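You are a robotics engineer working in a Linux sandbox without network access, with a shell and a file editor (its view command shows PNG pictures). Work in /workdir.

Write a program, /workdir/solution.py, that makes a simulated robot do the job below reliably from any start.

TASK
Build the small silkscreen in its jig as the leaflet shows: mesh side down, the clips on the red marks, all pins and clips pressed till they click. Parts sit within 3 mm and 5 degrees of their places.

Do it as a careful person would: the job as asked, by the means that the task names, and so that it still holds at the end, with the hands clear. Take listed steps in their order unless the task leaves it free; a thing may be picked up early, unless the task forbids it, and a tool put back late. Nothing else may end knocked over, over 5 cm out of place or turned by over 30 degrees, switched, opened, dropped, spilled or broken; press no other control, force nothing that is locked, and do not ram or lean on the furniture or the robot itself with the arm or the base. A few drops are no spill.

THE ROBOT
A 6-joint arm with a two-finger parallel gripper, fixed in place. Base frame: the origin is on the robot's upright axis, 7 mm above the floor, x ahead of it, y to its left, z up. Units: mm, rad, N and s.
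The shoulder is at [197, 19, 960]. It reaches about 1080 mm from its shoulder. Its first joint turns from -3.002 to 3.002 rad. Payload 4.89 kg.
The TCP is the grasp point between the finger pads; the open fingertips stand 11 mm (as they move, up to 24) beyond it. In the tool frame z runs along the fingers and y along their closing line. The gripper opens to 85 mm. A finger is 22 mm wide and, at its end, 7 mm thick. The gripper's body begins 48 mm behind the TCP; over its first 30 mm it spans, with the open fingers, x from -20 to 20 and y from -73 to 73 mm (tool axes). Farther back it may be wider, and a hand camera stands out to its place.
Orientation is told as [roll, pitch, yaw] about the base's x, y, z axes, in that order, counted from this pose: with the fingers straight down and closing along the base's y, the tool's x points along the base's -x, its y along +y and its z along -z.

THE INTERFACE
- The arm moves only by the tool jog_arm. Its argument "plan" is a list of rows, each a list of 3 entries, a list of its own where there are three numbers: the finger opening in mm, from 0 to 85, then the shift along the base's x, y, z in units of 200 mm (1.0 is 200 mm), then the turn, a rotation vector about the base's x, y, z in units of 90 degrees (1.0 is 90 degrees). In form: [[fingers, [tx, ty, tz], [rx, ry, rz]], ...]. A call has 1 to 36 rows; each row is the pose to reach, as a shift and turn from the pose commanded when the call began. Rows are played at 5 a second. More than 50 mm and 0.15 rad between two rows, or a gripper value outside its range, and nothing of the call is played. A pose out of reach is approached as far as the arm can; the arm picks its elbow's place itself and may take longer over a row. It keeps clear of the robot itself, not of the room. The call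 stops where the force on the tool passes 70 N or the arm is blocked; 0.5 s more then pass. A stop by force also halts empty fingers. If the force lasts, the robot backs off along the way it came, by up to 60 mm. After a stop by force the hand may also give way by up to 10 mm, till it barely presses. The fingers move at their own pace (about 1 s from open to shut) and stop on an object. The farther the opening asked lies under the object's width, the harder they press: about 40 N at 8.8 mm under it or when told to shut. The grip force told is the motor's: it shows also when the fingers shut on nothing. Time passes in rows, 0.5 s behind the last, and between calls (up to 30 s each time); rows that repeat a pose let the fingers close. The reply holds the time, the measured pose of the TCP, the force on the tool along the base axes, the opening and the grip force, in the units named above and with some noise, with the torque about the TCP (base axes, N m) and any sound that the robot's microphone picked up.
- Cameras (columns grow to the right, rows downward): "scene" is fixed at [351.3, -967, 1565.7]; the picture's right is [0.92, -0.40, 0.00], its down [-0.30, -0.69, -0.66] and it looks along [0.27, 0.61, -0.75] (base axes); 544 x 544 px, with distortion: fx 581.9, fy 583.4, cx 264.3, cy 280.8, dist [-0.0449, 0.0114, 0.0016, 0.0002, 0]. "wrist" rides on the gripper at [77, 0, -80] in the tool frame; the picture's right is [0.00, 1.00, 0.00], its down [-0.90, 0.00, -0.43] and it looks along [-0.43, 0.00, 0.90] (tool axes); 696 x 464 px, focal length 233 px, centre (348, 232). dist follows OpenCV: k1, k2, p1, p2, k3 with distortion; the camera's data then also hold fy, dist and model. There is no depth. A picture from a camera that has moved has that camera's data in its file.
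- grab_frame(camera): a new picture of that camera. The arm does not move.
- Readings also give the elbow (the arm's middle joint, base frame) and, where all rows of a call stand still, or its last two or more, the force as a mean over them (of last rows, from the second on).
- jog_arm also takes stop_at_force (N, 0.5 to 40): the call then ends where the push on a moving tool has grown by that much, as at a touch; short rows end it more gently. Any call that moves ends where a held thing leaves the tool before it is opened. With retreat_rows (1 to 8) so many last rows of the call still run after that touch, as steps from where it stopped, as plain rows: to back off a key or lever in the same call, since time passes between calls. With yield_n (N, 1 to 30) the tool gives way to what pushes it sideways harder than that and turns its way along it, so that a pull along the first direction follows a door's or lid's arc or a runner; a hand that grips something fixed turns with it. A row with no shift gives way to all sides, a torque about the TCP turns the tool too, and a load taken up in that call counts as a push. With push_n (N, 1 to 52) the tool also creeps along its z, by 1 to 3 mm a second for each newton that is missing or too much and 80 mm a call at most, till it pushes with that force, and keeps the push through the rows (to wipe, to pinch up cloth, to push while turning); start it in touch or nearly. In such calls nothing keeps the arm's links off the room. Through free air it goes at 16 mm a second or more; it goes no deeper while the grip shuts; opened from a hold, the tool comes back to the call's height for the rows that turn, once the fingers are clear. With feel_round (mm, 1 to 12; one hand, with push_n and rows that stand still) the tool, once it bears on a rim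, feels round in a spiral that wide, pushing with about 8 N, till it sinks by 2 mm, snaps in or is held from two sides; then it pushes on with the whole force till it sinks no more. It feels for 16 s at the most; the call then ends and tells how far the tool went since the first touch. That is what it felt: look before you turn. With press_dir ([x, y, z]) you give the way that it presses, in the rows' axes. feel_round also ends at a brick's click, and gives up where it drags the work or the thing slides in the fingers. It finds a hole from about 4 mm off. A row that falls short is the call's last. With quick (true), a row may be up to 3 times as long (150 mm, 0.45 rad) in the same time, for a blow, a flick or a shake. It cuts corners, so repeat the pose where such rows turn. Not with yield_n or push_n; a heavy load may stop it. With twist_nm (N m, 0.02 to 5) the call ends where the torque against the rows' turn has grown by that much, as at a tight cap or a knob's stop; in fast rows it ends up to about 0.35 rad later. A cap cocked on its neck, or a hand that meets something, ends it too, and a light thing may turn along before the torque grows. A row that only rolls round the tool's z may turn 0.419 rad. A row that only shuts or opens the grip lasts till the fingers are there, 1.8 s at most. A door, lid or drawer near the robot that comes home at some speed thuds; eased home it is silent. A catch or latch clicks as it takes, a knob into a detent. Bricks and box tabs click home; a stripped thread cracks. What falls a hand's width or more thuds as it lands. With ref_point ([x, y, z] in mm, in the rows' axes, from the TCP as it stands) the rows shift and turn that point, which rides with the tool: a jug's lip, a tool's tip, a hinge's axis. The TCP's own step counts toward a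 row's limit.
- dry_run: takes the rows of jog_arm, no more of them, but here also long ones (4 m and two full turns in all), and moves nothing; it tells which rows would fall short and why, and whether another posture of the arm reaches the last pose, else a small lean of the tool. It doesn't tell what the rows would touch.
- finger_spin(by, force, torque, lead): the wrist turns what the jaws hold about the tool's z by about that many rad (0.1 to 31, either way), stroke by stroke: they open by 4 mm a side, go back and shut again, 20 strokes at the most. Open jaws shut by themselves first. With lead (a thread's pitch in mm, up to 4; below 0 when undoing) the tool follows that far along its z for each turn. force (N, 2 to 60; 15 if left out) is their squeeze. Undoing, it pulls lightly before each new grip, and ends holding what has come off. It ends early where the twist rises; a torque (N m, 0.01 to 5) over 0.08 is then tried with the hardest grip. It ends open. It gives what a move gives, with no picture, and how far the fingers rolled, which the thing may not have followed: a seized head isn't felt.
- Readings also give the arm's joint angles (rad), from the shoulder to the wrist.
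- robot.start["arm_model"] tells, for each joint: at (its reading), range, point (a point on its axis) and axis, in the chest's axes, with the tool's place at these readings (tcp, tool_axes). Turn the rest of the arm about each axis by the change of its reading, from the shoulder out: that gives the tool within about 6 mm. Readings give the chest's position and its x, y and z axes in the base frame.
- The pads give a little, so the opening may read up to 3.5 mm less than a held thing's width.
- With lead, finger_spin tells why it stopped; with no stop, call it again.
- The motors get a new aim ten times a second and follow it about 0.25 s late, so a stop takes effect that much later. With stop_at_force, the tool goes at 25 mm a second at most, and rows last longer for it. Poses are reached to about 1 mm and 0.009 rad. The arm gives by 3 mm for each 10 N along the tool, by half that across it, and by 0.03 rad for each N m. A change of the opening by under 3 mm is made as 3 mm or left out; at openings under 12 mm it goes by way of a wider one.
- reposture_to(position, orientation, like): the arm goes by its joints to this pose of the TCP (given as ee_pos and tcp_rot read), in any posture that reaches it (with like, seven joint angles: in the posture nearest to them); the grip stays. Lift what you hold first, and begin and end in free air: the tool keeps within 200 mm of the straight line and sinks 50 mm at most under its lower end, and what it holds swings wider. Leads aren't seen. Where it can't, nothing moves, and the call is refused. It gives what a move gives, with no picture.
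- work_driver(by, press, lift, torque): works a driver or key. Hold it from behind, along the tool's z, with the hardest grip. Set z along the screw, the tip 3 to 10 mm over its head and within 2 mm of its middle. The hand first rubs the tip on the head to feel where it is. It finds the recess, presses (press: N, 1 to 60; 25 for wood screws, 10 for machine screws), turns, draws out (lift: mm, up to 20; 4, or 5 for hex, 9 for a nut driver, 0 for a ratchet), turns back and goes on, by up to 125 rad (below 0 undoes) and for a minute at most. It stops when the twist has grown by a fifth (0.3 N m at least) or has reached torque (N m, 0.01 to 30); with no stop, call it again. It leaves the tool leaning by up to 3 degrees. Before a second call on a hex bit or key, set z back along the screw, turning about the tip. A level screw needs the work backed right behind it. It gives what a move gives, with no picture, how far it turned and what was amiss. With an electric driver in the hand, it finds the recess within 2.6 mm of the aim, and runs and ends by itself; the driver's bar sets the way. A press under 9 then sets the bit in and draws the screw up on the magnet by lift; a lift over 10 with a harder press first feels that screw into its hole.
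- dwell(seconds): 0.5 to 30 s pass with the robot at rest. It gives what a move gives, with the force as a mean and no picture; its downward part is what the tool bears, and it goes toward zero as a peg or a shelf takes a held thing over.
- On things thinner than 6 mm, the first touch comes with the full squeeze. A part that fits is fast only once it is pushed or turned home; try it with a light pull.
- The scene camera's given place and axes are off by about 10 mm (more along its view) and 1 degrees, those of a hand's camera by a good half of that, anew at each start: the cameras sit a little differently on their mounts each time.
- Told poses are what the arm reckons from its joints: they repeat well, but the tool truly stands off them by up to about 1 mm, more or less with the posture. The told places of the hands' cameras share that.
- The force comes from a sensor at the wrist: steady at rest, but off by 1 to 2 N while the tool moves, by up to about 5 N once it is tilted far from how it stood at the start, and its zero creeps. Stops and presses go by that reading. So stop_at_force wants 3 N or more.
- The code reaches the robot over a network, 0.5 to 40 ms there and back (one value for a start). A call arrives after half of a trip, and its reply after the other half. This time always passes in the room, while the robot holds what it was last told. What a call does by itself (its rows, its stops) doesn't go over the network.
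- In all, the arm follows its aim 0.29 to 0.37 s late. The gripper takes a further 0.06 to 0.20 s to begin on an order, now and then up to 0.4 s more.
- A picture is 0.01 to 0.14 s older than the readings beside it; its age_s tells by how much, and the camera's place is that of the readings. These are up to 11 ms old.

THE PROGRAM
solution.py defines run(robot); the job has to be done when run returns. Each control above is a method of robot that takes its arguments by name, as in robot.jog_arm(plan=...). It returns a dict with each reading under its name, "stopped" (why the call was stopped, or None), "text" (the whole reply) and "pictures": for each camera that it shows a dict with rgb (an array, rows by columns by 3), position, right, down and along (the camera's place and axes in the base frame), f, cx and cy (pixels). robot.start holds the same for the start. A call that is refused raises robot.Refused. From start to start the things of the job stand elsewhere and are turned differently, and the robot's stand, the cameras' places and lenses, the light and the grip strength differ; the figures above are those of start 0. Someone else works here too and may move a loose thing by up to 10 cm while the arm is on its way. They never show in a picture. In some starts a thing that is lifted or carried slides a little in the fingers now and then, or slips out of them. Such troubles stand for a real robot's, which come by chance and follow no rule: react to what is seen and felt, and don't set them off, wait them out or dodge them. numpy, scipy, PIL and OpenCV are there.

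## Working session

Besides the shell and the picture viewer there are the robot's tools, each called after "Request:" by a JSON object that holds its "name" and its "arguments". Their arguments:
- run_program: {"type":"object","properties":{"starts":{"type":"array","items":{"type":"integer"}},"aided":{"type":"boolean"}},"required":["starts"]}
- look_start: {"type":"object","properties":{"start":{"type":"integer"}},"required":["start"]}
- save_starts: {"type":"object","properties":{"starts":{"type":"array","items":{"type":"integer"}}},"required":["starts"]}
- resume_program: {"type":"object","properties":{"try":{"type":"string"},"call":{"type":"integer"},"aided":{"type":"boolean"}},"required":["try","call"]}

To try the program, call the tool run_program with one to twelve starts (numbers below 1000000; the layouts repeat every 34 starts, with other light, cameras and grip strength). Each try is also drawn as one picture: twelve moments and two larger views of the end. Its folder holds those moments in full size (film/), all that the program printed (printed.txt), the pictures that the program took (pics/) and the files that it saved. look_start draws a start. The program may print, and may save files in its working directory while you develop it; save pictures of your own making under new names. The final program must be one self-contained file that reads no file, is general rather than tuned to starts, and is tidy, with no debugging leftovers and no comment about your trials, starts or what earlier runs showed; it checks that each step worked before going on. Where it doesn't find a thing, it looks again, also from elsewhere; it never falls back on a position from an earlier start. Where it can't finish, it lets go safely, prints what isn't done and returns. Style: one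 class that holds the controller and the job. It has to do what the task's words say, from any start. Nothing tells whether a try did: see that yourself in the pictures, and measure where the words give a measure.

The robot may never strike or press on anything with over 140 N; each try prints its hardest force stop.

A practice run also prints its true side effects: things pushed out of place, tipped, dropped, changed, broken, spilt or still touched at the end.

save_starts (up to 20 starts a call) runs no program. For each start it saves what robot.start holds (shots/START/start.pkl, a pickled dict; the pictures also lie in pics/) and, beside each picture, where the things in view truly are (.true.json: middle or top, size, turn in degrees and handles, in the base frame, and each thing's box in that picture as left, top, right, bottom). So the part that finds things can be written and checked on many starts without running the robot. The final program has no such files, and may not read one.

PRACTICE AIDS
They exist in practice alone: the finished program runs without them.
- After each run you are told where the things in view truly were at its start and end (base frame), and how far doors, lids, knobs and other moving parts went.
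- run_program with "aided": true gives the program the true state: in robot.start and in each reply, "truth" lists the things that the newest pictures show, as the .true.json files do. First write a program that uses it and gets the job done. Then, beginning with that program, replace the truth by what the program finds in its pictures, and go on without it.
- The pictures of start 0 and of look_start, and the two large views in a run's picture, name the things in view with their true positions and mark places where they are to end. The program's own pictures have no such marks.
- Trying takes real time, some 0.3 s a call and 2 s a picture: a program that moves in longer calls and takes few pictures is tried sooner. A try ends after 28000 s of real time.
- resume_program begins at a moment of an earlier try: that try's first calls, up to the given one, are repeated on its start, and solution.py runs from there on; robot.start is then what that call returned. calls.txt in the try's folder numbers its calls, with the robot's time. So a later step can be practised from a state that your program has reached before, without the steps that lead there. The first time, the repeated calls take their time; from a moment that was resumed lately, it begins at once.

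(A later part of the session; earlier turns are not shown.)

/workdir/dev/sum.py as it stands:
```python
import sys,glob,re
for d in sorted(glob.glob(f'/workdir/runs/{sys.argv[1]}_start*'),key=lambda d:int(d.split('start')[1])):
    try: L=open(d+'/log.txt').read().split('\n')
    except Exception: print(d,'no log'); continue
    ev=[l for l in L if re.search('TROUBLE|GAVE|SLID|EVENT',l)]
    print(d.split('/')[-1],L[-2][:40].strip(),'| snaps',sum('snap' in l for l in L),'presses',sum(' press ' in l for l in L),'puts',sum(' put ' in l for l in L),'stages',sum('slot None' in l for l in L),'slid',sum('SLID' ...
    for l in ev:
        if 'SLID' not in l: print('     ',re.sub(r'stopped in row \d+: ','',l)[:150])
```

Request:
{"name": "run_program", "arguments": {"starts": [0,2,3,7,8,15,16,28], "aided": true}}

```text
start 0: the program ran to its end; ended at 983 s after 603 calls; force stops 0; side effects: none; picture: runs/020_start0/film.png
truly, at the start (base frame, mm): long frame bar middle [687.0, -241.0, 743.0], turned -1.0 degrees; short frame bar middle [470.0, -180.0, 743.0], turned -83.0 degrees; long frame bar middle [541.0, -201.0, 743.0], turned 96.0 degrees; short frame bar middle [724.0, -95.0, 743.0], turned -162.0 degrees; yellow mesh panel middle [739.0, -644.0, 743.0], turned -86.0 degrees; corner pin middle [493.0, -485.0, 740.0], turned 90.0 degrees; corner pin middle [490.0, -292.0, 741.0], turned 164.0 degrees; corner pin middle [634.0, -189.0, 740.0], turned -22.0 degrees; corner pin middle [558.0, -518.0, 740.0], turned 99.0 degrees; red frame clip middle [509.0, -599.0, 741.0], turned -42.0 degrees; red frame clip middle [578.0, -451.0, 741.0], turned -140.0 degrees; red frame clip middle [541.0, -676.0, 741.0], turned 50.0 degrees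; red frame clip middle [621.0, -587.0, 741.0], turned -82.0 degrees
truly, at the end (base frame, mm): long frame bar middle [764.0, -389.0, 752.0], turned -85.0 degrees; short frame bar middle [703.0, -489.0, 752.0], turned 5.0 degrees; long frame bar middle [626.0, -401.0, 752.0], turned 95.0 degrees; short frame bar middle [687.0, -301.0, 752.0], turned -175.0 degrees; yellow mesh panel middle [696.0, -395.0, 752.0], turned 95.0 degrees; corner pin middle [634.0, -494.0, 759.0], turned -121.0 degrees; corner pin middle [618.0, -307.0, 759.0], turned 138.0 degrees; corner pin middle [771.0, -483.0, 759.0], turned 124.0 degrees; corner pin middle [756.0, -296.0, 759.0], turned 64.0 degrees; red frame clip middle [758.0, -350.0, 758.0], turned -85.0 degrees; red frame clip middle [627.0, -361.0, 758.0], turned 95.0 degrees; red frame clip middle [764.0, -430.0, 758.0], turned 95.0 degrees; red frame clip middle [633.0, -440.0, 758.0], turned -86.0 degrees; silkscreen leaflet middle [927.0, -388.0, 866.0], turned -84.0 degrees

start 2: the program ran to its end; ended at 703 s after 421 calls; force stops 0; side effects: none; picture: runs/020_start2/film.png
truly, at the start (base frame, mm): long frame bar middle [599.0, -405.0, 740.0], turned -8.0 degrees; short frame bar middle [452.0, -283.0, 740.0], turned 73.0 degrees; long frame bar middle [613.0, -332.0, 740.0], turned 2.0 degrees; short frame bar middle [391.0, -317.0, 740.0], turned -95.0 degrees; yellow mesh panel middle [588.0, -799.0, 740.0], turned -9.0 degrees; corner pin middle [422.0, -656.0, 738.0], turned -2.0 degrees; corner pin middle [477.0, -603.0, 737.0], turned 20.0 degrees; corner pin middle [609.0, -438.0, 737.0], turned 89.0 degrees; corner pin middle [438.0, -700.0, 737.0], turned -167.0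 degrees; red frame clip middle [462.0, -753.0, 738.0], turned -43.0 degrees; red frame clip middle [481.0, -465.0, 738.0], turned 125.0 degrees; red frame clip middle [362.0, -700.0, 738.0], turned -9.0 degrees; red frame clip middle [386.0, -836.0, 738.0], turned -164.0 degrees
truly, at the end (base frame, mm): long frame bar middle [661.0, -580.0, 749.0], turned -95.0 degrees; short frame bar middle [584.0, -668.0, 749.0], turned -5.0 degrees; long frame bar middle [524.0, -567.0, 749.0], turned -95.0 degrees; short frame bar middle [602.0, -480.0, 749.0], turned -5.0 degrees; yellow mesh panel middle [593.0, -574.0, 749.0], turned -95.0 degrees; corner pin middle [533.0, -474.0, 756.0], turned 140.0 degrees; corner pin middle [670.0, -487.0, 756.0], turned 40.0 degrees; corner pin middle [653.0, -674.0, 756.0], turned -13.0 degrees; corner pin middle [515.0, -661.0, 756.0], turned -142.0 degrees; red frame clip middle [655.0, -620.0, 755.0], turned -95.0 degrees; red frame clip middle [524.0, -608.0, 755.0], turned -95.0 degrees; red frame clip middle [662.0, -541.0, 755.0], turned 84.0 degrees; red frame clip middle [532.0, -528.0, 755.0], turned 84.0 degrees; silkscreen leaflet middle [850.0, -674.0, 863.0], turned -86.0 degrees

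start 3: the program ran to its end; ended at 13111 s after 6336 calls; force stops 0; side effects: none; picture: runs/020_start3/film.png
truly, at the start (base frame, mm): long frame bar middle [673.0, -376.0, 757.0], turned 10.0 degrees; short frame bar middle [389.0, -322.0, 757.0], turned -103.0 degrees; long frame bar middle [714.0, -289.0, 757.0], turned -164.0 degrees; short frame bar middle [460.0, -357.0, 757.0], turned -95.0 degrees; yellow mesh panel middle [654.0, -779.0, 757.0], turned -92.0 degrees; corner pin middle [385.0, -445.0, 754.0], turned 49.0 degrees; corner pin middle [479.0, -803.0, 755.0], turned 133.0 degrees; corner pin middle [388.0, -676.0, 754.0], turned -177.0 degrees; corner pin middle [527.0, -299.0, 754.0], turned 77.0 degrees; red frame clip middle [397.0, -566.0, 755.0], turned 12.0 degrees; red frame clip middle [431.0, -828.0, 755.0], turned -21.0 degrees; red frame clip middle [508.0, -699.0, 755.0], turned 45.0 degrees; red frame clip middle [556.0, -790.0, 755.0], turned -2.0 degrees; brass thumb nut middle [482.0, -29.0, 754.0], turned -88.0 degrees; green pilot lens middle [553.0, 4.0, 773.0], turned -88.0 degrees; brass thumb nut middle [480.0, 27.0, 754.0], turned -88.0 degrees
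truly, at the end (base frame, mm): long frame bar middle [680.0, -556.0, 766.0], turned -89.0 degrees; short frame bar middle [613.0, -652.0, 766.0], turned -178.0 degrees; long frame bar middle [541.0, -560.0, 766.0], turned -89.0 degrees; short frame bar middle [661.0, -269.0, 758.0], turned -171.0 degrees; yellow mesh panel middle [654.0, -779.0, 757.0], turned -92.0 degrees; corner pin middle [383.0, -443.0, 754.0], turned 98.0 degrees; corner pin middle [479.0, -803.0, 755.0], turned 133.0 degrees; corner pin middle [388.0, -676.0, 754.0], turned -177.0 degrees; corner pin middle [527.0, -299.0, 754.0], turned 77.0 degrees; red frame clip middle [397.0, -566.0, 755.0], turned 12.0 degrees; red frame clip middle [431.0, -828.0, 755.0], turned -21.0 degrees; red frame clip middle [508.0, -699.0, 755.0], turned 45.0 degrees; red frame clip middle [556.0, -790.0, 755.0], turned -2.0 degrees; framed glass middle [694.0, -100.0, 753.0], turned 2.0 degrees; green pilot lens middle [553.0, 4.0, 773.0], turned -88.0 degrees; brass thumb nut middle [482.0, -29.0, 754.0], turned -88.0 degrees
solution.py:1291: RuntimeWarning: invalid value encountered in arccos
  log("  way cost %.1f slot" % way.cost, way.goal.slot, "lean %.0f/%.0f" % tuple(np.degrees(np.arccos(-(p @ way.grasp.tool)[2, 2])) for p in (item.pose, way.goal.pose)), "cam", "low" if way.grasp.tool[2, 0] > 0 else "high", way.grasp.opening, way.release, "" if way.grasp.exact else "ROUGH")
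Not done: a short bar slipped out

start 7: the program ran to its end; ended at 967 s after 482 calls; force stops 0; side effects: none; picture: runs/020_start7/film.png
truly, at the start (base frame, mm): long frame bar middle [613.0, 206.0, 744.0], turned 176.0 degrees; short frame bar middle [545.0, 350.0, 744.0], turned -69.0 degrees; long frame bar middle [768.0, 269.0, 744.0], turned 7.0 degrees; short frame bar middle [826.0, 342.0, 744.0], turned 172.0 degrees; yellow mesh panel middle [760.0, -148.0, 744.0], turned 3.0 degrees; corner pin middle [642.0, 174.0, 749.0], turned 164.0 degrees; corner pin middle [617.0, 56.0, 742.0], turned -114.0 degrees; corner pin middle [857.0, -37.0, 742.0], turned -4.0 degrees; corner pin middle [550.0, 143.0, 741.0], turned -133.0 degrees; red frame clip middle [635.0, -235.0, 742.0], turned -75.0 degrees; red frame clip middle [550.0, -113.0, 742.0], turned 20.0 degrees; red frame clip middle [529.0, 56.0, 742.0], turned 33.0 degrees; red frame clip middle [786.0, -273.0, 742.0], turned -3.0 degrees; new rubber middle [567.0, -394.0, 739.0], turned -92.0 degrees; worn rubber middle [745.0, -341.0, 739.0], turned -2.0 degrees
truly, at the end (base frame, mm): long frame bar middle [816.0, 49.0, 753.0], turned 88.0 degrees; short frame bar middle [744.0, -44.0, 753.0], turned -2.0 degrees; long frame bar middle [678.0, 52.0, 753.0], turned -92.0 degrees; short frame bar middle [749.0, 145.0, 753.0], turned 179.0 degrees; yellow mesh panel middle [760.0, -148.0, 744.0], turned 3.0 degrees; corner pin middle [645.0, 168.0, 749.0], turned 157.0 degrees; corner pin middle [681.0, 146.0, 760.0], turned 124.0 degrees; corner pin middle [857.0, -37.0, 742.0], turned -4.0 degrees; corner pin middle [675.0, -41.0, 760.0], turned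 -119.0 degrees; red frame clip middle [635.0, -235.0, 742.0], turned -75.0 degrees; red frame clip middle [550.0, -113.0, 742.0], turned 20.0 degrees; red frame clip middle [529.0, 56.0, 742.0], turned 33.0 degrees; red frame clip middle [786.0, -273.0, 742.0], turned -3.0 degrees; framed glass middle [855.0, 502.0, 740.0], turned -2.0 degrees; brass thumb nut middle [647.0, 586.0, 742.0], turned -92.0 degrees; silkscreen leaflet middle [1031.0, -19.0, 867.0], turned -88.0 degrees
Not done: the fingers missed a pin

start 8: the program ran to its end; ended at 664 s after 407 calls; force stops 0; side effects: none; picture: runs/020_start8/film.png
truly, at the start (base frame, mm): long frame bar middle [714.0, -173.0, 742.0], turned 16.0 degrees; short frame bar middle [453.0, -278.0, 742.0], turned 85.0 degrees; long frame bar middle [697.0, -241.0, 742.0], turned 4.0 degrees; short frame bar middle [547.0, -256.0, 742.0], turned -73.0 degrees; yellow mesh panel middle [687.0, -674.0, 742.0], turned 4.0 degrees; corner pin middle [529.0, -689.0, 739.0], turned -72.0 degrees; corner pin middle [488.0, -535.0, 740.0], turned 152.0 degrees; corner pin middle [582.0, -550.0, 743.0], turned 162.0 degrees; corner pin middle [553.0, -498.0, 739.0], turned 37.0 degrees; red frame clip middle [509.0, -743.0, 740.0], turned 15.0 degrees; red frame clip middle [612.0, -778.0, 740.0], turned -103.0 degrees; red frame clip middle [490.0, -631.0, 740.0], turned -105.0 degrees; red frame clip middle [632.0, -333.0, 740.0], turned 145.0 degrees; green pilot lens middle [608.0, 85.0, 758.0], turned -87.0 degrees; brass thumb nut middle [538.0, 50.0, 740.0], turned -87.0 degrees; red fuse carrier middle [606.0, 125.0, 753.0], turned -87.0 degrees
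truly, at the end (base frame, mm): long frame bar middle [613.0, -479.0, 751.0], turned -87.0 degrees; short frame bar middle [686.0, -569.0, 751.0], turned 3.0 degrees; long frame bar middle [750.0, -472.0, 751.0], turned -87.0 degrees; short frame bar middle [676.0, -381.0, 751.0], turned 3.0 degrees; yellow mesh panel middle [687.0, -674.0, 742.0], turned 4.0 degrees; corner pin middle [529.0, -689.0, 739.0], turned -72.0 degrees; corner pin middle [488.0, -535.0, 740.0], turned 152.0 degrees; corner pin middle [618.0, -573.0, 758.0], turned -94.0 degrees; red frame clip middle [509.0, -743.0, 740.0], turned 15.0 degrees; red frame clip middle [612.0, -778.0, 740.0], turned -103.0 degrees; red frame clip middle [490.0, -631.0, 740.0], turned -105.0 degrees; new rubber middle [539.0, -933.0, 737.0], turned -87.0 degrees; worn rubber middle [712.0, -865.0, 737.0], turned 3.0 degrees; long squeegee middle [725.0, -1058.0, 761.0], turned -87.0 degrees
Not done: a pin was moved

start 15: the program ran to its end; ended at 930 s after 534 calls; force stops 0; side effects: none; picture: runs/020_start15/film.png
truly, at the start (base frame, mm): long frame bar middle [624.0, -213.0, 756.0], turned 1.0 degrees; short frame bar middle [429.0, -267.0, 756.0], turned -82.0 degrees; long frame bar middle [650.0, -257.0, 756.0], turned 0.0 degrees; short frame bar middle [492.0, -278.0, 756.0], turned -90.0 degrees; yellow mesh panel middle [583.0, -715.0, 756.0], turned -3.0 degrees; corner pin middle [650.0, -308.0, 752.0], turned 87.0 degrees; corner pin middle [607.0, -361.0, 756.0], turned 107.0 degrees; corner pin middle [760.0, -507.0, 754.0], turned 160.0 degrees; corner pin middle [489.0, -445.0, 752.0], turned -103.0 degrees; red frame clip middle [397.0, -474.0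, 753.0], turned -119.0 degrees; red frame clip middle [418.0, -709.0, 753.0], turned -59.0 degrees; red frame clip middle [446.0, -619.0, 753.0], turned 143.0 degrees; red frame clip middle [502.0, -500.0, 753.0], turned 91.0 degrees
truly, at the end (base frame, mm): long frame bar middle [692.0, -487.0, 765.0], turned -88.0 degrees; short frame bar middle [627.0, -583.0, 765.0], turned 2.0 degrees; long frame bar middle [555.0, -491.0, 765.0], turned -88.0 degrees; short frame bar middle [621.0, -395.0, 765.0], turned 2.0 degrees; yellow mesh panel middle [623.0, -489.0, 765.0], turned 92.0 degrees; corner pin middle [557.0, -585.0, 771.0], turned -118.0 degrees; corner pin middle [552.0, -397.0, 771.0], turned 110.0 degrees; corner pin middle [695.0, -581.0, 771.0], turned 145.0 degrees; corner pin middle [690.0, -393.0, 771.0], turned 81.0 degrees; red frame clip middle [688.0, -448.0, 770.0], turned 91.0 degrees; red frame clip middle [559.0, -531.0, 770.0], turned -89.0 degrees; red frame clip middle [557.0, -451.0, 770.0], turned 91.0 degrees; red frame clip middle [690.0, -528.0, 770.0], turned -88.0 degrees; silkscreen leaflet middle [870.0, -520.0, 878.0], turned -85.0 degrees

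start 16: the program ran to its end; ended at 677 s after 403 calls; force stops 0; side effects: none; picture: runs/020_start16/film.png
truly, at the start (base frame, mm): long frame bar middle [601.0, -362.0, 753.0], turned -7.0 degrees; short frame bar middle [473.0, -237.0, 753.0], turned 94.0 degrees; long frame bar middle [610.0, -298.0, 753.0], turned 0.0 degrees; short frame bar middle [591.0, -245.0, 753.0], turned -175.0 degrees; yellow mesh panel middle [549.0, -761.0, 754.0], turned 11.0 degrees; corner pin middle [394.0, -559.0, 750.0], turned -59.0 degrees; corner pin middle [535.0, -190.0, 751.0], turned 138.0 degrees; corner pin middle [393.0, -292.0, 750.0], turned 83.0 degrees; corner pin middle [573.0, -650.0, 750.0], turned -66.0 degrees; red frame clip middle [387.0, -710.0, 751.0], turned -2.0 degrees; red frame clip middle [598.0, -659.0, 751.0], turned -77.0 degrees; red frame clip middle [695.0, -661.0, 751.0], turned -94.0 degrees; red frame clip middle [377.0, -775.0, 751.0], turned -178.0 degrees
truly, at the end (base frame, mm): long frame bar middle [524.0, -513.0, 763.0], turned -90.0 degrees; short frame bar middle [594.0, -418.0, 762.0], turned 180.0 degrees; long frame bar middle [662.0, -513.0, 762.0], turned -90.0 degrees; short frame bar middle [593.0, -607.0, 762.0], turned 180.0 degrees; yellow mesh panel middle [593.0, -513.0, 763.0], turned -90.0 degrees; corner pin middle [662.0, -607.0, 769.0], turned 42.0 degrees; corner pin middle [524.0, -607.0, 769.0], turned -128.0 degrees; corner pin middle [525.0, -419.0, 769.0], turned 134.0 degrees; corner pin middle [662.0, -419.0, 769.0], turned -108.0 degrees; red frame clip middle [658.0, -554.0, 768.0], turned 90.0 degrees; red frame clip middle [527.0, -553.0, 768.0], turned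 -90.0 degrees; red frame clip middle [527.0, -473.0, 768.0], turned -90.0 degrees; red frame clip middle [659.0, -474.0, 768.0], turned -90.0 degrees; silkscreen leaflet middle [853.0, -454.0, 876.0], turned -93.0 degrees

start 28: the program ran to its end; ended at 799 s after 468 calls; force stops 0; side effects: none; picture: runs/020_start28/film.png
truly, at the start (base frame, mm): long frame bar middle [625.0, -402.0, 745.0], turned -5.0 degrees; short frame bar middle [443.0, -330.0, 745.0], turned 87.0 degrees; long frame bar middle [646.0, -273.0, 745.0], turned -162.0 degrees; short frame bar middle [491.0, -326.0, 745.0], turned -89.0 degrees; yellow mesh panel middle [667.0, -756.0, 745.0], turned 8.0 degrees; corner pin middle [515.0, -635.0, 742.0], turned 24.0 degrees; corner pin middle [514.0, -459.0, 743.0], turned 133.0 degrees; corner pin middle [497.0, -686.0, 742.0], turned -32.0 degrees; corner pin middle [499.0, -747.0, 742.0], turned 135.0 degrees; red frame clip middle [419.0, -677.0, 743.0], turned 102.0 degrees; red frame clip middle [408.0, -495.0, 743.0], turned 96.0 degrees; red frame clip middle [621.0, -880.0, 743.0], turned -100.0 degrees; red frame clip middle [421.0, -771.0, 743.0], turned -7.0 degrees
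truly, at the end (base frame, mm): long frame bar middle [700.0, -557.0, 754.0], turned -91.0 degrees; short frame bar middle [630.0, -650.0, 754.0], turned -1.0 degrees; long frame bar middle [562.0, -555.0, 754.0], turned 89.0 degrees; short frame bar middle [632.0, -462.0, 754.0], turned -1.0 degrees; yellow mesh panel middle [631.0, -556.0, 754.0], turned 89.0 degrees; corner pin middle [561.0, -649.0, 761.0], turned -141.0 degrees; corner pin middle [701.0, -463.0, 761.0], turned 58.0 degrees; corner pin middle [564.0, -461.0, 761.0], turned 137.0 degrees; corner pin middle [698.0, -651.0, 761.0], turned -102.0 degrees; red frame clip middle [696.0, -597.0, 760.0], turned 89.0 degrees; red frame clip middle [697.0, -517.0, 760.0], turned 89.0 degrees; red frame clip middle [566.0, -516.0, 760.0], turned -91.0 degrees; red frame clip middle [565.0, -596.0, 760.0], turned -91.0 degrees; silkscreen leaflet middle [902.0, -503.0, 868.0], turned -83.0 degrees; worn rubber middle [634.0, -947.0, 740.0], turned -1.0 degrees
```

```bash
cd /workdir; python dev/sum.py 020 | cut -c1-150 | head -70
```

```text
020_start0 983 DONE | snaps 8 presses 8 puts 15 stages 2 slid 0
       389 TROUBLE a pin was moved None [-219.6   -61.44   60.22]
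       443 TROUBLE a pin was moved None [-219.31  -60.36   59.92]
       497 TROUBLE a pin was moved None [-218.92  -60.49   60.02]
       553 TROUBLE a pin was moved None [-219.55  -60.84   60.22]
       731 TROUBLE the fingers missed a panel None [253.3  -30.91  28.82]
020_start2 703 DONE | snaps 8 presses 8 puts 16 stages 3 slid 0
020_start3 13111 GAVE UP a short bar slipped out | snaps 0 presses 0 puts 363 stages 363 slid 0
       134   EVENT the held thing left the tool; the commanded pose is now the measured one [ 0.   0.2 -0.3]
       134 TROUBLE stopped on the way the held thing left the tool; the commanded pose is now the measured one [-200.98   67.3    71.42]
       239   EVENT the held thing left the tool; the commanded pose is now the measured one [0.1 0.1 0.4]
       239 TROUBLE stopped on the way the held thing left the tool; the commanded pose is now the measured one [-126.58 -107.55   71.62]
      2117   EVENT the held thing left the tool; the commanded pose is now the measured one [0.4 0.7 0.5]
      2117 TROUBLE a short bar slipped out the held thing left the tool; the commanded pose is now the measured one [-279.35   65.39   46.32]
      7492   EVENT the held thing left the tool; the commanded pose is now the measured one [ 1.1 -1.7  0.9]
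      7492 TROUBLE a short bar slipped out the held thing left the tool; the commanded pose is now the measured one [-274.66   52.37   43.12]
      10539   EVENT the held thing left the tool; the commanded pose is now the measured one [-0.3 -3.5  1.6]
      10539 TROUBLE stopped on the way the held thing left the tool; the commanded pose is now the measured one [-281.75   69.25   44.92]
      12605 TROUBLE a short bar slipped out the force on the tool changed by as much as was asked; the commanded pose now lies on the row's line, as f
      12606   EVENT the held thing left the tool; the commanded pose is now the measured one [-0.5 -3.3  2.6]
      12756   EVENT the held thing left the tool; the commanded pose is now the measured one [-0.4 -3.1  2.7]
      12757 TROUBLE a short bar slipped out the force on the tool changed by as much as was asked; the commanded pose now lies on the row's line, as f
      13108   EVENT the held thing left the tool; the commanded pose is now the measured one [-1.  -3.1  3.8]
      13109 TROUBLE a short bar slipped out the force on the tool changed by as much as was asked; the commanded pose now lies on the row's line, as f
      13111 GAVE UP a short bar slipped out
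020_start7 967 GAVE UP the fingers missed a pin | snaps 2 presses 2 puts 8 stages 9 slid 0
       411 TROUBLE the fingers missed a pin None [-131.79 -121.51   21.22]
       506 TROUBLE the fingers missed a pin None [-123.45 -122.97   23.12]
       597 TROUBLE the fingers missed a pin None [-129.55 -119.75   22.52]
       690 TROUBLE the fingers missed a pin None [-118.71 -124.13   22.82]
       784 TROUBLE the fingers missed a pin None [-122.35 -122.84   23.32]
       875 TROUBLE the fingers missed a pin None [-126.83 -120.07   23.12]
       965 TROUBLE the fingers missed a pin None [-120.93 -123.7    22.52]
       967 GAVE UP the fingers missed a pin
020_start8 664 GAVE UP a pin was moved | snaps 1 presses 1 puts 6 stages 1 slid 0
       243 TROUBLE a pin was moved None [ 189.35 -167.2    60.42]
       371 TROUBLE a pin was moved None [ 189.07 -166.88   61.52]
       428 TROUBLE a pin was moved None [ 188.88 -166.77   61.62]
       484 TROUBLE a pin was moved None [ 188.86 -167.07   60.72]
       541 TROUBLE a pin was moved None [ 188.67 -166.86   60.92]
       603 TROUBLE a pin was moved None [ 189.39 -166.5    61.52]
       662 TROUBLE a pin was moved None [ 189.2  -166.29   60.42]
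       664 GAVE UP a pin was moved
020_start15 930 DONE | snaps 8 presses 9 puts 17 stages 4 slid 3
        82 TROUBLE a long bar was moved None [-275.68    8.66   59.62]
       200   EVENT the held thing left the tool; the commanded pose is now the measured one [ 1.1  0.5 -0.3]
       200 TROUBLE a long bar slipped out the held thing left the tool; the commanded pose is now the measured one [-229.92   33.83   47.22]
020_start16 677 DONE | snaps 8 presses 8 puts 15 stages 2 slid 0
020_start28 799 DONE | snaps 8 presses 8 puts 16 stages 4 slid 1
       342   EVENT the held thing left the tool; the commanded pose is now the measured one [ 0.3 -0.5  0.1]
       342 TROUBLE stopped on the way the held thing left the tool; the commanded pose is now the measured one [  16.69 -100.38   93.02]
```

```bash
cd /workdir && head -70 runs/020_start3/log.txt | cut -c1-170 | tail -50
```

```text
 208   put (0, 0) short 3.3 [-0.4 -0.2  0.7]
 220   sits [44, 45] [  0.27 -69.08   0.24] [0.27 0.27 0.21 0.21] support 0.81
 228 inspect short bar [46, 47] merit 0.89 tilt 0.3 [-204.53 -145.41   -8.94] T [1.  0.9 0.4] tilt 0/0
 228   way cost 0.0 slot 0 lean 0/0 cam high 38.0 38.0
 232   hover 48 [-0.1  -0.07  0.09] support 0.83
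 236   shut short -0.3 22.0 38.6
 239   EVENT stopped in row 4: the held thing left the tool; the commanded pose is now the measured one [0.1 0.1 0.4]
 239 TROUBLE stopped on the way stopped in row 4: the held thing left the tool; the commanded pose is now the measured one [-126.58 -107.55   71.62]
 270 found [('sh', np.float64(0.8)), ('cl', np.float64(0.77)), ('cl', np.float64(0.75)), ('cl', np.float64(0.75)), ('cl', np.float64(0.73)), ('pi', np.float64(0.64)), ('p
 308 inspect short bar [64, 65] merit 0.91 tilt 90.0 [-191.16 -169.93    2.43] T [ 1.1  0.9 -0. ] tilt 90/90
 308   way cost 11.6 slot None lean 0/0 cam high 36.169970286148896 36.169970286148896 ROUGH
 312   hover 66 [0.13 0.13 0.09] support 0.90
 316   shut short -0.1 20.2 39.0
 324   put (0, 0) short -0.5 [0.  0.1 0.6]
 341 inspect short bar [67, 68] merit 0.82 tilt 89.9 [-270.18   62.64    1.96] T [0.5 1.4 0.4] tilt 90/90
 341   way cost 11.4 slot None lean 0/0 cam low 37.100485012620666 37.100485012620666 ROUGH
 344   hover 69 [-0.4   0.06 -0.01] support 0.91
 349   shut short 0.2 20.2 38.9
 354   put (0, 0) short -1.3 [-1.2  0.5  3. ]
 366 inspect short bar [70, 71] merit 0.92 tilt 89.9 [-270.59   63.13    2.01] T [0.7 1.2 0.4] tilt 90/90
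 366   way cost 11.4 slot None lean 0/0 cam low 36.26768459541641 36.26768459541641 ROUGH
 369   hover 72 [ 0.14  0.19 -0.03] support 0.89
 374   shut short 0.1 20.2 38.9
 379   put (0, 0) short -1.2 [-0.5  0.3  3.1]
 391 inspect short bar [73, 74] merit 0.84 tilt 89.9 [-270.42   62.02    1.99] T [0.  1.2 0.4] tilt 90/90
 391   way cost 12.2 slot None lean 0/0 cam high 36.83571234614501 36.83571234614501 ROUGH
 394   hover 75 [0.14 0.37 0.04] support 0.85
 399   shut short -0.1 20.2 38.8
 404   put (0, 0) short -1.0 [-0.7  0.   1.7]
 416 inspect short bar [76, 77] merit 0.78 tilt 90.0 [-269.01   62.49    1.83] T [0.4 1.8 0.6] tilt 90/90
 416   way cost 11.4 slot None lean 0/0 cam high 36.390035462230614 36.390035462230614 ROUGH
 420   hover 78 [-0.24 -0.09  0.07] support 0.94
 424   shut short 0.0 20.2 38.4
 430   put (0, 0) short -1.3 [0.  0.3 2.3]
 447 inspect short bar [79, 80] merit 0.88 tilt 89.8 [-269.6    61.95    2.09] T [1.  1.  0.3] tilt 90/90
 447   way cost 12.2 slot None lean 0/0 cam low 36.90012465648309 36.90012465648309 ROUGH
 450   hover 81 [-0.27  0.04  0.02] support 0.95
 454   shut short 0.2 20.2 38.5
 460   put (0, 0) short -0.7 [ 0.1 -0.6  0.4]
 472 inspect short bar [82, 83] merit 0.26 tilt 90.0 [-270.43   62.64    2.11] T [0.8 0.3 0.3] tilt 90/90
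 472   round merit 0.87 tilt 90.0 [-269.13   63.31    2.1 ] T [0.7 1.7 0.3] tilt 90/90
 472   way cost 11.4 slot None lean 0/0 cam high 36.49436789873718 36.49436789873718 ROUGH
 489   hover 84 [-0.26 -0.01  0.03] support 0.93
 493   shut short 0.1 20.2 38.0
 499   put (0, 0) short -1.0 [ 0.2 -0.2  1.6]
 516 inspect short bar [85, 86] merit 0.86 tilt 89.9 [-270.3    62.12    2.02] T [-0.1  1.3  0.4] tilt 90/90
 516   way cost 12.1 slot None lean 0/0 cam low 36.90366549648421 36.90366549648421 ROUGH
 519   hover 87 [-0.62 -0.1   0.01] support 0.94
 524   shut short -0.0 20.2 39.3
 530   put (0, 0) short -0.8 [-0.1 -0.2  0.9]
```

```bash
cd /workdir && rm -rf runs/020_start3/pics; ls runs/020_start3/v*.pkl | awk -F'/v' '{n=$2+0; if(n>100) print}' | xargs rm; for s in 0 7 8; do echo == $s; grep -v "found\|sits" runs/020_start$s/log.txt | grep -B5 TROUBLE | cut -c1-150 | head -32; done; grep -B5 "missed a panel" runs/020_start0/log.txt | cut -c1-150
```

```text
== 0
 365   put (0, 0) short 0.3 [0.1 0.1 1. ]
 376   press 10 N touch 6.3 end [ 0.   -0.79  0.1 ] snap
 385 inspect pin [56, 57] merit 0.55 tilt 77.6 [-212.02  -46.47   -1.63] T [-0.9  0.1  0.8] tilt 76/78
 385   way cost 5.2 slot 0 lean 41/35 cam low 32.0 32.0
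 389   hover 58 [-0.89  0.16 -0.09] support 0.00
 389 TROUBLE a pin was moved None [-219.6   -61.44   60.22]
 439 inspect pin [74, 75] merit 0.60 tilt 77.3 [-211.7   -46.55   -1.59] T [-0.8  0.5  0.8] tilt 76/77
 439   way cost 5.6 slot 0 lean 41/35 cam low 32.0 32.0
 443   hover 76 [ 1.1  -0.27 -0.01] support 0.00
 443 TROUBLE a pin was moved None [-219.31  -60.36   59.92]
 493 inspect pin [92, 93] merit 0.54 tilt 77.2 [-211.79  -46.63   -1.51] T [-0.7  0.4  0.7] tilt 76/77
 493   way cost 5.7 slot 0 lean 41/35 cam low 32.0 32.0
 497   hover 94 [ 1.06 -0.2  -0.03] support 0.00
 497 TROUBLE a pin was moved None [-218.92  -60.49   60.02]
 548 inspect pin [110, 111] merit 0.60 tilt 77.3 [-211.82  -46.65   -1.51] T [-0.7  0.4  0.7] tilt 76/77
 548   way cost 6.5 slot 0 lean 41/35 cam low 32.0 32.0
 553   hover 112 [-0.04 -0.03 -0.04] support 0.00
 553 TROUBLE a pin was moved None [-219.55  -60.84   60.22]
--
 667   press 9 N touch 5.8 end [ 0.41 -0.35  0.5 ] snap
 722 inspect panel [144, 145] merit 0.76 tilt 0.1 [251.19  23.92  -8.71] T [-0.2 -0.1  0.1] tilt 0/0
 722   way cost 1.4 slot 0 lean 11/11 cam high 22.1 22.1
 725   hover 146 [-0.16 -0.47  0.04] support 0.82
 730   shut short 0.4 0.0 30.0
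 731 TROUBLE the fingers missed a panel None [253.3  -30.91  28.82]
== 7
 381   press 12 N touch 6.3 end [-0.06 -0.14 -0.2 ] snap
 391 inspect pin [54, 55] merit 0.59 tilt 179.3 [-120.52 -107.97    3.52] T [ 0.1 -0.4 -1. ] tilt 180/179
 391   way cost 9.0 slot None lean 48/40 cam high 32.0 32.0
 405   hover 56 [ 0.25  0.17 -0.  ] support 0.17
 410   shut short 0.3 8.1 44.9
 411 TROUBLE the fingers missed a pin None [-131.79 -121.51   21.22]
 485 inspect pin [72, 73] merit 0.65 tilt 179.5 [-118.09 -104.77    3.67] T [-0.   0.1 -1.1] tilt 180/180
 485   way cost 9.6 slot None lean 48/40 cam high 32.0 32.0
 499   hover 74 [-0.13  0.04 -0.01] support 0.57
 504   shut short 0.9 8.1 44.6
 506 TROUBLE the fingers missed a pin None [-123.45 -122.97   23.12]
 578 inspect pin [90, 91] merit 0.59 tilt 179.3 [-117.89 -104.56    3.37] T [-0.2 -0.7 -0.9] tilt 180/179
 578   way cost 9.6 slot None lean 48/41 cam high 32.0 32.0
 590   hover 92 [-0.3  -0.52  0.  ] support 0.27
 595   shut short 0.1 7.5 44.4
 597 TROUBLE the fingers missed a pin None [-129.55 -119.75   22.52]
 668 inspect pin [108, 109] merit 0.49 tilt 178.3 [-116.27 -104.44    3.47] T [-0.2 -0.  -1. ] tilt 180/178
 668   way cost 10.7 slot None lean 48/42 cam high 32.0 32.0
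 683   hover 110 [-0.27  0.21  0.01] support 0.66
 688   shut short 0.2 7.5 44.4
 690 TROUBLE the fingers missed a pin None [-118.71 -124.13   22.82]
 762 inspect pin [126, 127] merit 0.69 tilt 179.2 [-116.09 -104.69    3.81] T [-0.   0.1 -1.3] tilt 180/179
 762   way cost 10.1 slot None lean 48/40 cam high 32.0 32.0
 777   hover 128 [ 0.19  0.06 -0.01] support 0.63
 782   shut short 0.3 8.1 44.9
 784 TROUBLE the fingers missed a pin None [-122.35 -122.84   23.32]
 856 inspect pin [144, 145] merit 0.59 tilt 179.5 [-116.08 -104.83    4.21] T [ 0.1  0.1 -1.7] tilt 180/180
 856   way cost 10.0 slot None lean 48/40 cam high 32.0 32.0
 868   hover 146 [-0.09 -0.57 -0.01] support 0.28
 873   shut short 0.5 7.5 44.8
 875 TROUBLE the fingers missed a pin None [-126.83 -120.07   23.12]
 945 inspect pin [162, 163] merit 0.70 tilt 179.3 [-114.73 -104.92    3.8 ] T [ 0.2 -0.5 -1.3] tilt 180/179
== 8
 214   in hand 37 [0.03 0.   0.27] 0.00 sure 0.75 w 22.1 T [-0.3 -0.2 -0. ] tilt 1/0
 217   put (0, 0) short 0.1 [-0.7 -0.1  2.4]
 238 inspect pin [40, 41] merit 0.80 tilt 77.5 [ 201.94 -163.87   -1.31] T [-0.6 -0.4  0.1] tilt 76/77
 238   way cost 4.7 slot 1 lean 34/42 cam low 32.0 32.0
 243   hover 42 [ 0.35 -1.02 -0.05] support 0.00
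 243 TROUBLE a pin was moved None [ 189.35 -167.2    60.42]
--
 342   put (0, 0) short 1.0 [-3.   1.4  0.6]
 357   press 30 N touch 7.5 end [ 0.46  0.2  -0.3 ] snap
 366 inspect pin [65, 66] merit 0.77 tilt 77.1 [ 201.86 -164.04   -1.2 ] T [-0.4 -0.4 -0. ] tilt 76/77
 366   way cost 5.3 slot 2 lean 34/42 cam low 32.0 32.0
 371   hover 67 [ 0.66 -0.94 -0.03] support 0.00
 371 TROUBLE a pin was moved None [ 189.07 -166.88   61.52]
 423 inspect pin [83, 84] merit 0.58 tilt 81.4 [ 202.24 -164.08   -0.59] T [-0.4  0.  -0.9] tilt 76/81
 423   way cost 5.2 slot 2 lean 34/42 cam low 32.0 32.0
 428   hover 85 [ 0.18 -0.5  -0.1 ] support 0.00
 428 TROUBLE a pin was moved None [ 188.88 -166.77   61.62]
 480 inspect pin [101, 102] merit 0.66 tilt 76.7 [ 202.08 -164.21   -1.58] T [-0.3 -0.2  0.4] tilt 76/77
 480   way cost 5.4 slot 2 lean 34/42 cam low 32.0 32.0
 484   hover 103 [ 0.77 -1.26 -0.02] support 0.00
 484 TROUBLE a pin was moved None [ 188.86 -167.07   60.72]
 536 inspect pin [119, 120] merit 0.75 tilt 78.5 [ 201.89 -163.85   -1.15] T [-0.6 -0.4 -0.1] tilt 76/79
 536   way cost 6.0 slot 2 lean 34/42 cam low 32.0 32.0
 541   hover 121 [ 0.17 -0.97 -0.05] support 0.00
 541 TROUBLE a pin was moved None [ 188.67 -166.86   60.92]
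 598 inspect pin [137, 138] merit 0.54 tilt 80.1 [ 202.07 -163.92   -0.82] T [-0.5 -0.2 -0.6] tilt 76/80
 598   way cost 5.1 slot 2 lean 34/42 cam low 32.0 32.0
 603   hover 139 [ 0.2  -0.73 -0.08] support 0.00
 603 TROUBLE a pin was moved None [ 189.39 -166.5    61.52]
 658 inspect pin [155, 156] merit 0.55 tilt 77.4 [ 201.84 -164.25   -1.41] T [-0.1 -0.4  0.2] tilt 76/77
 658   way cost 5.5 slot 2 lean 34/42 cam low 32.0 32.0
 662   hover 157 [ 0.31 -0.88 -0.06] support 0.00
 707   sits [142, 143] [-94.31   0.11   0.41] [0.17 0.17 0.66 0.66] support 0.76
 722 inspect panel [144, 145] merit 0.76 tilt 0.1 [251.19  23.92  -8.71] T [-0.2 -0.1  0.1] tilt 0/0
 722   way cost 1.4 slot 0 lean 11/11 cam high 22.1 22.1
 725   hover 146 [-0.16 -0.47  0.04] support 0.82
 730   shut short 0.4 0.0 30.0
 731 TROUBLE the fingers missed a panel None [253.3  -30.91  28.82]
```

```bash
cd /workdir && grep -A9 "missed a panel" runs/020_start0/log.txt | cut -c1-150; for s in 2 15 16 28; do echo == $s; grep "yield\| press \|SLID" runs/020_start$s/log.txt | cut -c1-90 | awk '{$1="";print}' | tr '\n' ';' | sed 's/  */ /g'; echo; done; cat runs/020_start{0,2,15,16,28}/log.txt | grep "in hand" | awk '{$1="";print}' | sed 's/  */ /g' | grep "w 1[456]\.\|w 3\|w 2[34]" | head -40
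```

```text
 731 TROUBLE the fingers missed a panel None [253.3  -30.91  28.82]
 761 found [('cl', np.float64(0.75)), ('cl', np.float64(0.72)), ('cl', np.float64(0.72)), ('cl', np.float64(0.65)), ('pa', np.float64(0.77))] missing 
 782 inspect panel [162, 163] merit 0.76 tilt 0.2 [214.41  73.51  -8.65] T [-0.7  0.3  0.1] tilt 0/0
 782   way cost 1.7 slot 0 lean 11/12 cam low 22.1 22.1
 791   hover 164 [-0.42 -0.11 -0.14] support 0.72
 795   shut short 0.0 5.9 38.4
 803   in hand 165 [ 0.04 -0.42 -0.56] 0.00 sure 0.85 w 5.9 T [-0.5  0.4  0.2] tilt 0/0
 806   put (0, 0) short -0.7 [-0.2  0.  -1.1]
 818   sits [166, 167] [-0.28  1.17  0.24] [0.07 0.21 0.27 0.4 ] support 0.79
 827 inspect clip [168, 169] merit 0.86 tilt 0.3 [ 267.49 -175.98   -7.97] T [-0.2  0.2  0.1] tilt 0/0
== 2
 yield 8 [0.3 0.13 3.19] True; yield 14 [0.7 0.13 1.29] False; press 20 N touch 5.9 end [ 0.33 0.07 -0.4 ] snap; yield 8 [0.09 0.62 0.74] False; press 10 N touch 6.2 end [ 0.65 0.02 -0.2 ] snap; yield 8 [-0.17 0.56 6.35] True; yield 14 [0.13 0.36 0.35] False; press 23 N touch 6.5 end [ 0.71 -1.22 -0.5 ] snap; yield 8 [-0.13 -0.08 0.32] False; press 10 N touch 5.9 end [-0.08 -0.42 0.1 ] snap; press 56 N touch 1.7 end [ 1.9 -1.42 -0.6 ] snap; press 19 N touch 1.7 end [-0.01 0.04 0.1 ] snap; press 23 N touch 1.8 end [0.13 0.07 0. ] snap; press 34 N touch 1.9 end [-0.38 -0.57 -0.2 ] snap;
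== 15
 SLID; yield 8 [ 0.1 -0.18 1.02] False; press 11 N touch 6.6 end [ 0.67 -0.11 -0. ] snap; yield 8 [ 0.44 -0.06 0.88] False; press 12 N touch 6.3 end [-0.07 0.39 -0.3 ] snap; yield 8 [ 0.65 -0.1 0.65] False; press 11 N touch 5.7 end [ 0.28 -0.18 -0.5 ] snap; yield 8 [-0.48 0.35 5.25] True; yield 14 [-0.68 0.25 0.25] False; press 17 N touch 7.1 end [ 0.82 0.17 -0.4 ] snap; press 22 N touch 1.7 end [ 0.01 -0.04 0.1 ] snap; press 35 N touch 1.9 end [ 0.81 -0.21 -0.1 ] snap; SLID; SLID; press 57 N touch 1.8 end [ 1.76 -1.05 -0.2 ]; press 56 N touch 2.0 end [ 1.66 0.06 -0.3 ] snap; press 32 N touch 1.9 end [-0.23 0.09 0.1 ] snap;
== 16
 yield 8 [0.34 0.42 5.44] True; yield 14 [0.34 0.32 0.24] False; press 21 N touch 5.9 end [ 0.61 0.15 -0.2 ] snap; yield 8 [0.19 0.08 1.18] False; press 11 N touch 6.2 end [-0.29 -0.12 -0. ] snap; yield 8 [ 0.19 -0.21 1.47] False; press 12 N touch 6.6 end [ 0. -0.12 0.1 ] snap; yield 8 [-0.03 0.25 0.71] False; press 10 N touch 5.9 end [-0.39 -0.69 -0.2 ] snap; press 40 N touch 1.9 end [ 1.34 -0.45 -0.1 ] snap; press 32 N touch 2.0 end [ 0.51 -0.45 -0.1 ] snap; press 32 N touch 1.9 end [-0.36 -0.76 0.1 ] snap; press 36 N touch 2.0 end [ 0.21 -0.56 0.2 ] snap;
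== 28
 yield 8 [-0.03 -0.08 5.71] True; yield 14 [-0.23 0.72 0.81] False; press 21 N touch 6.4 end [ 0.96 -1.09 -0.2 ] snap; yield 8 [-0.28 0.25 3.38] True; yield 14 [-0.28 0.05 1.08] False; press 24 N touch 6.4 end [ 0.15 0.03 -0.5 ] snap; yield 8 [-0.02 0.42 3.31] True; yield 14 [0.38 0.42 1.71] False; yield 20 [ 0.48 0.52 -0.19] False; press 21 N touch 6.5 end [ 0.27 -0.74 -0.4 ] snap; yield 8 [0.61 0.55 5.5 ] True; yield 14 [0.71 0.65 4.4 ] False; yield 20 [ 0.61 0.35 -0.3 ] False; press 19 N touch 6.2 end [-0.32 -0.12 -0.2 ] snap; SLID; press 31 N touch 1.9 end [ 0.03 -0.1 0. ] snap; press 22 N touch 1.9 end [-0.21 -0.69 -0.1 ] snap; press 49 N touch 1.7 end [ 0.6 -0.99 -0.2 ] snap; press 20 N touch 1.6 end [0.75 0.1 0.4 ] snap;
 in hand 43 [-0. 0. 0.31] 0.08 sure 0.87 w 15.7 T [-0.1 0.3 0.2] tilt 1/0
 in hand 47 [ 0. -0. -0.3] 0.11 sure 0.79 w 15.9 T [-0.1 -0.1 0.6] tilt 76/76
 in hand 51 [0. 0. 0.22] 0.05 sure 0.85 w 15.7 T [-0.7 0.2 0.5] tilt 0/0
 in hand 55 [ 0. -0. 0.19] 0.00 sure 0.78 w 15.7 T [-0.2 0.5 -0.1] tilt 2/0
 in hand 131 [ 0. -0. 0.54] -0.09 sure 0.50 w 15.9 T [-1.7 -0. 0.7] tilt 76/76
 in hand 135 [0. 0. 0.72] 0.08 sure 0.91 w 15.7 T [0.4 0.3 1.1] tilt 1/0
 in hand 171 [ 0. 0. -0.45] -0.02 sure 0.84 w 36.5 T [-0.2 -0.4 -0.6] tilt 0/0
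 in hand 175 [ 0.01 0. -1.55] -0.02 sure 0.80 w 36.5 T [ 0. 0.5 -0.2] tilt 0/0
 in hand 179 [-0.01 -0. -1.51] -0.03 sure 0.83 w 36.5 T [-0.4 0.5 -1.2] tilt 0/0
 in hand 183 [-0. 0.02 0.01] 0.00 sure 1.00 w 36.5 T [-0.3 1.2 -0.8] tilt 1/0
 in hand 43 [-0. 0. -0.06] 0.03 sure 1.09 w 15.7 T [ 1.5 -0. 0.9] tilt 2/0
 in hand 47 [-0. 0. 0.19] 0.04 sure 1.02 w 15.7 T [ 0.6 -0.1 -0.1] tilt 2/0
 in hand 54 [-0. -0. -0.56] 0.03 sure 1.01 w 15.1 T [ 0.7 -0.5 -0.2] tilt 2/0
 in hand 61 [ 0. -0. -0.6] 0.04 sure 0.93 w 15.7 T [-0.4 -0.2 0.9] tilt 1/0
 in hand 79 [ 0.02 0.23 -0.17] -0.03 sure 0.89 w 36.5 T [-0.1 -0.7 -0.4] tilt 1/0
 in hand 83 [ 0.02 0.16 -0.11] -0.04 sure 0.83 w 36.5 T [ 0.7 -0.9 0.5] tilt 1/0
 in hand 87 [-0.57 -0.06 0.28] -0.03 sure 0.80 w 24.0 T [ 0.6 -0.5 -0.3] tilt 1/0
 in hand 91 [ 0.03 0.34 -0.25] -0.05 sure 0.89 w 36.5 T [ 0.7 -0.4 -0.1] tilt 0/0
 in hand 95 [-0. 0. -0.21] -0.04 sure 0.82 w 36.5 T [ 0.5 -0.4 0.4] tilt 1/0
 in hand 79 [ 0. -0. -0.97] 0.07 sure 0.91 w 15.6 T [-0.5 -0.6 -0.1] tilt 0/0
 in hand 86 [-0. -0. -1.] 0.05 sure 0.82 w 15.6 T [-0.3 -0.1 -1.4] tilt 1/0
 in hand 93 [-0. 0. -0.74] 0.04 sure 0.97 w 15.6 T [-0.5 -0. -1.1] tilt 1/0
 in hand 100 [-0. 0. 0.08] 0.05 sure 0.75 w 15.3 T [ 1. -0.7 -0.1] tilt 3/0
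 in hand 118 [-0.01 0.35 -0.25] -0.03 sure 0.70 w 36.4 T [-0.2 -0.5 -1.2] tilt 0/0
 in hand 122 [-0. 0.12 -0.08] -0.01 sure 0.76 w 36.4 T [ 0.2 -0.5 -1. ] tilt 1/0
 in hand 126 [-0.33 -0.09 0.23] -0.32 sure 0.83 w 23.5 T [-0.4 -0. -1.2] tilt 0/0
 in hand 130 [-0.04 1.54 -1.12] -0.04 sure 0.67 w 36.4 T [-0.2 0. -3.8] tilt 1/0
 in hand 134 [ 0.02 -0.71 -0.51] 0.01 sure 0.78 w 36.4 T [ 0.3 0. -1.3] tilt 1/0
 in hand 43 [ 0. -0. -0.57] 0.07 sure 0.91 w 15.2 T [0.5 0.4 0. ] tilt 1/0
 in hand 50 [-0. 0. -0.12] 0.04 sure 0.85 w 15.6 T [1.3 1.2 0.5] tilt 1/0
 in hand 54 [-0. -0. -0.22] 0.08 sure 0.82 w 15.6 T [0. 1.4 0.1] tilt 2/0
 in hand 61 [-0. 0. -0.18] 0.07 sure 0.76 w 15.6 T [1.2 1.8 0.6] tilt 1/0
 in hand 79 [ 0. 0.33 -0.23] -0.02 sure 0.88 w 36.5 T [ 0.9 0.7 -0.4] tilt 0/0
 in hand 83 [ 0. 0.03 -0.02] -0.02 sure 0.89 w 36.5 T [0.9 0.6 0.7] tilt 0/0
 in hand 87 [ 0. 0.42 -0.29] -0.03 sure 0.73 w 36.5 T [ 0.1 1.2 -0.8] tilt 1/0
 in hand 91 [ 0. -0. -0.19] 0.04 sure 0.70 w 36.5 T [0.5 0.4 0.5] tilt 1/0
 in hand 43 [ 0. -0. -0.35] 0.08 sure 0.98 w 15.6 T [ 0.4 0.1 -0.9] tilt 1/0
 in hand 47 [ 0. 0. -0.07] 0.05 sure 0.85 w 15.6 T [-0.8 -0. 0.1] tilt 0/0
 in hand 72 [-0. 0. 0.04] 0.01 sure 0.96 w 15.6 T [-0.2 0.2 -0.5] tilt 0/0
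 in hand 79 [ 0. -0. -0.45] 0.06 sure 0.76 w 15.6 T [ 0.1 -0.2 -0.5] tilt 1/0
```

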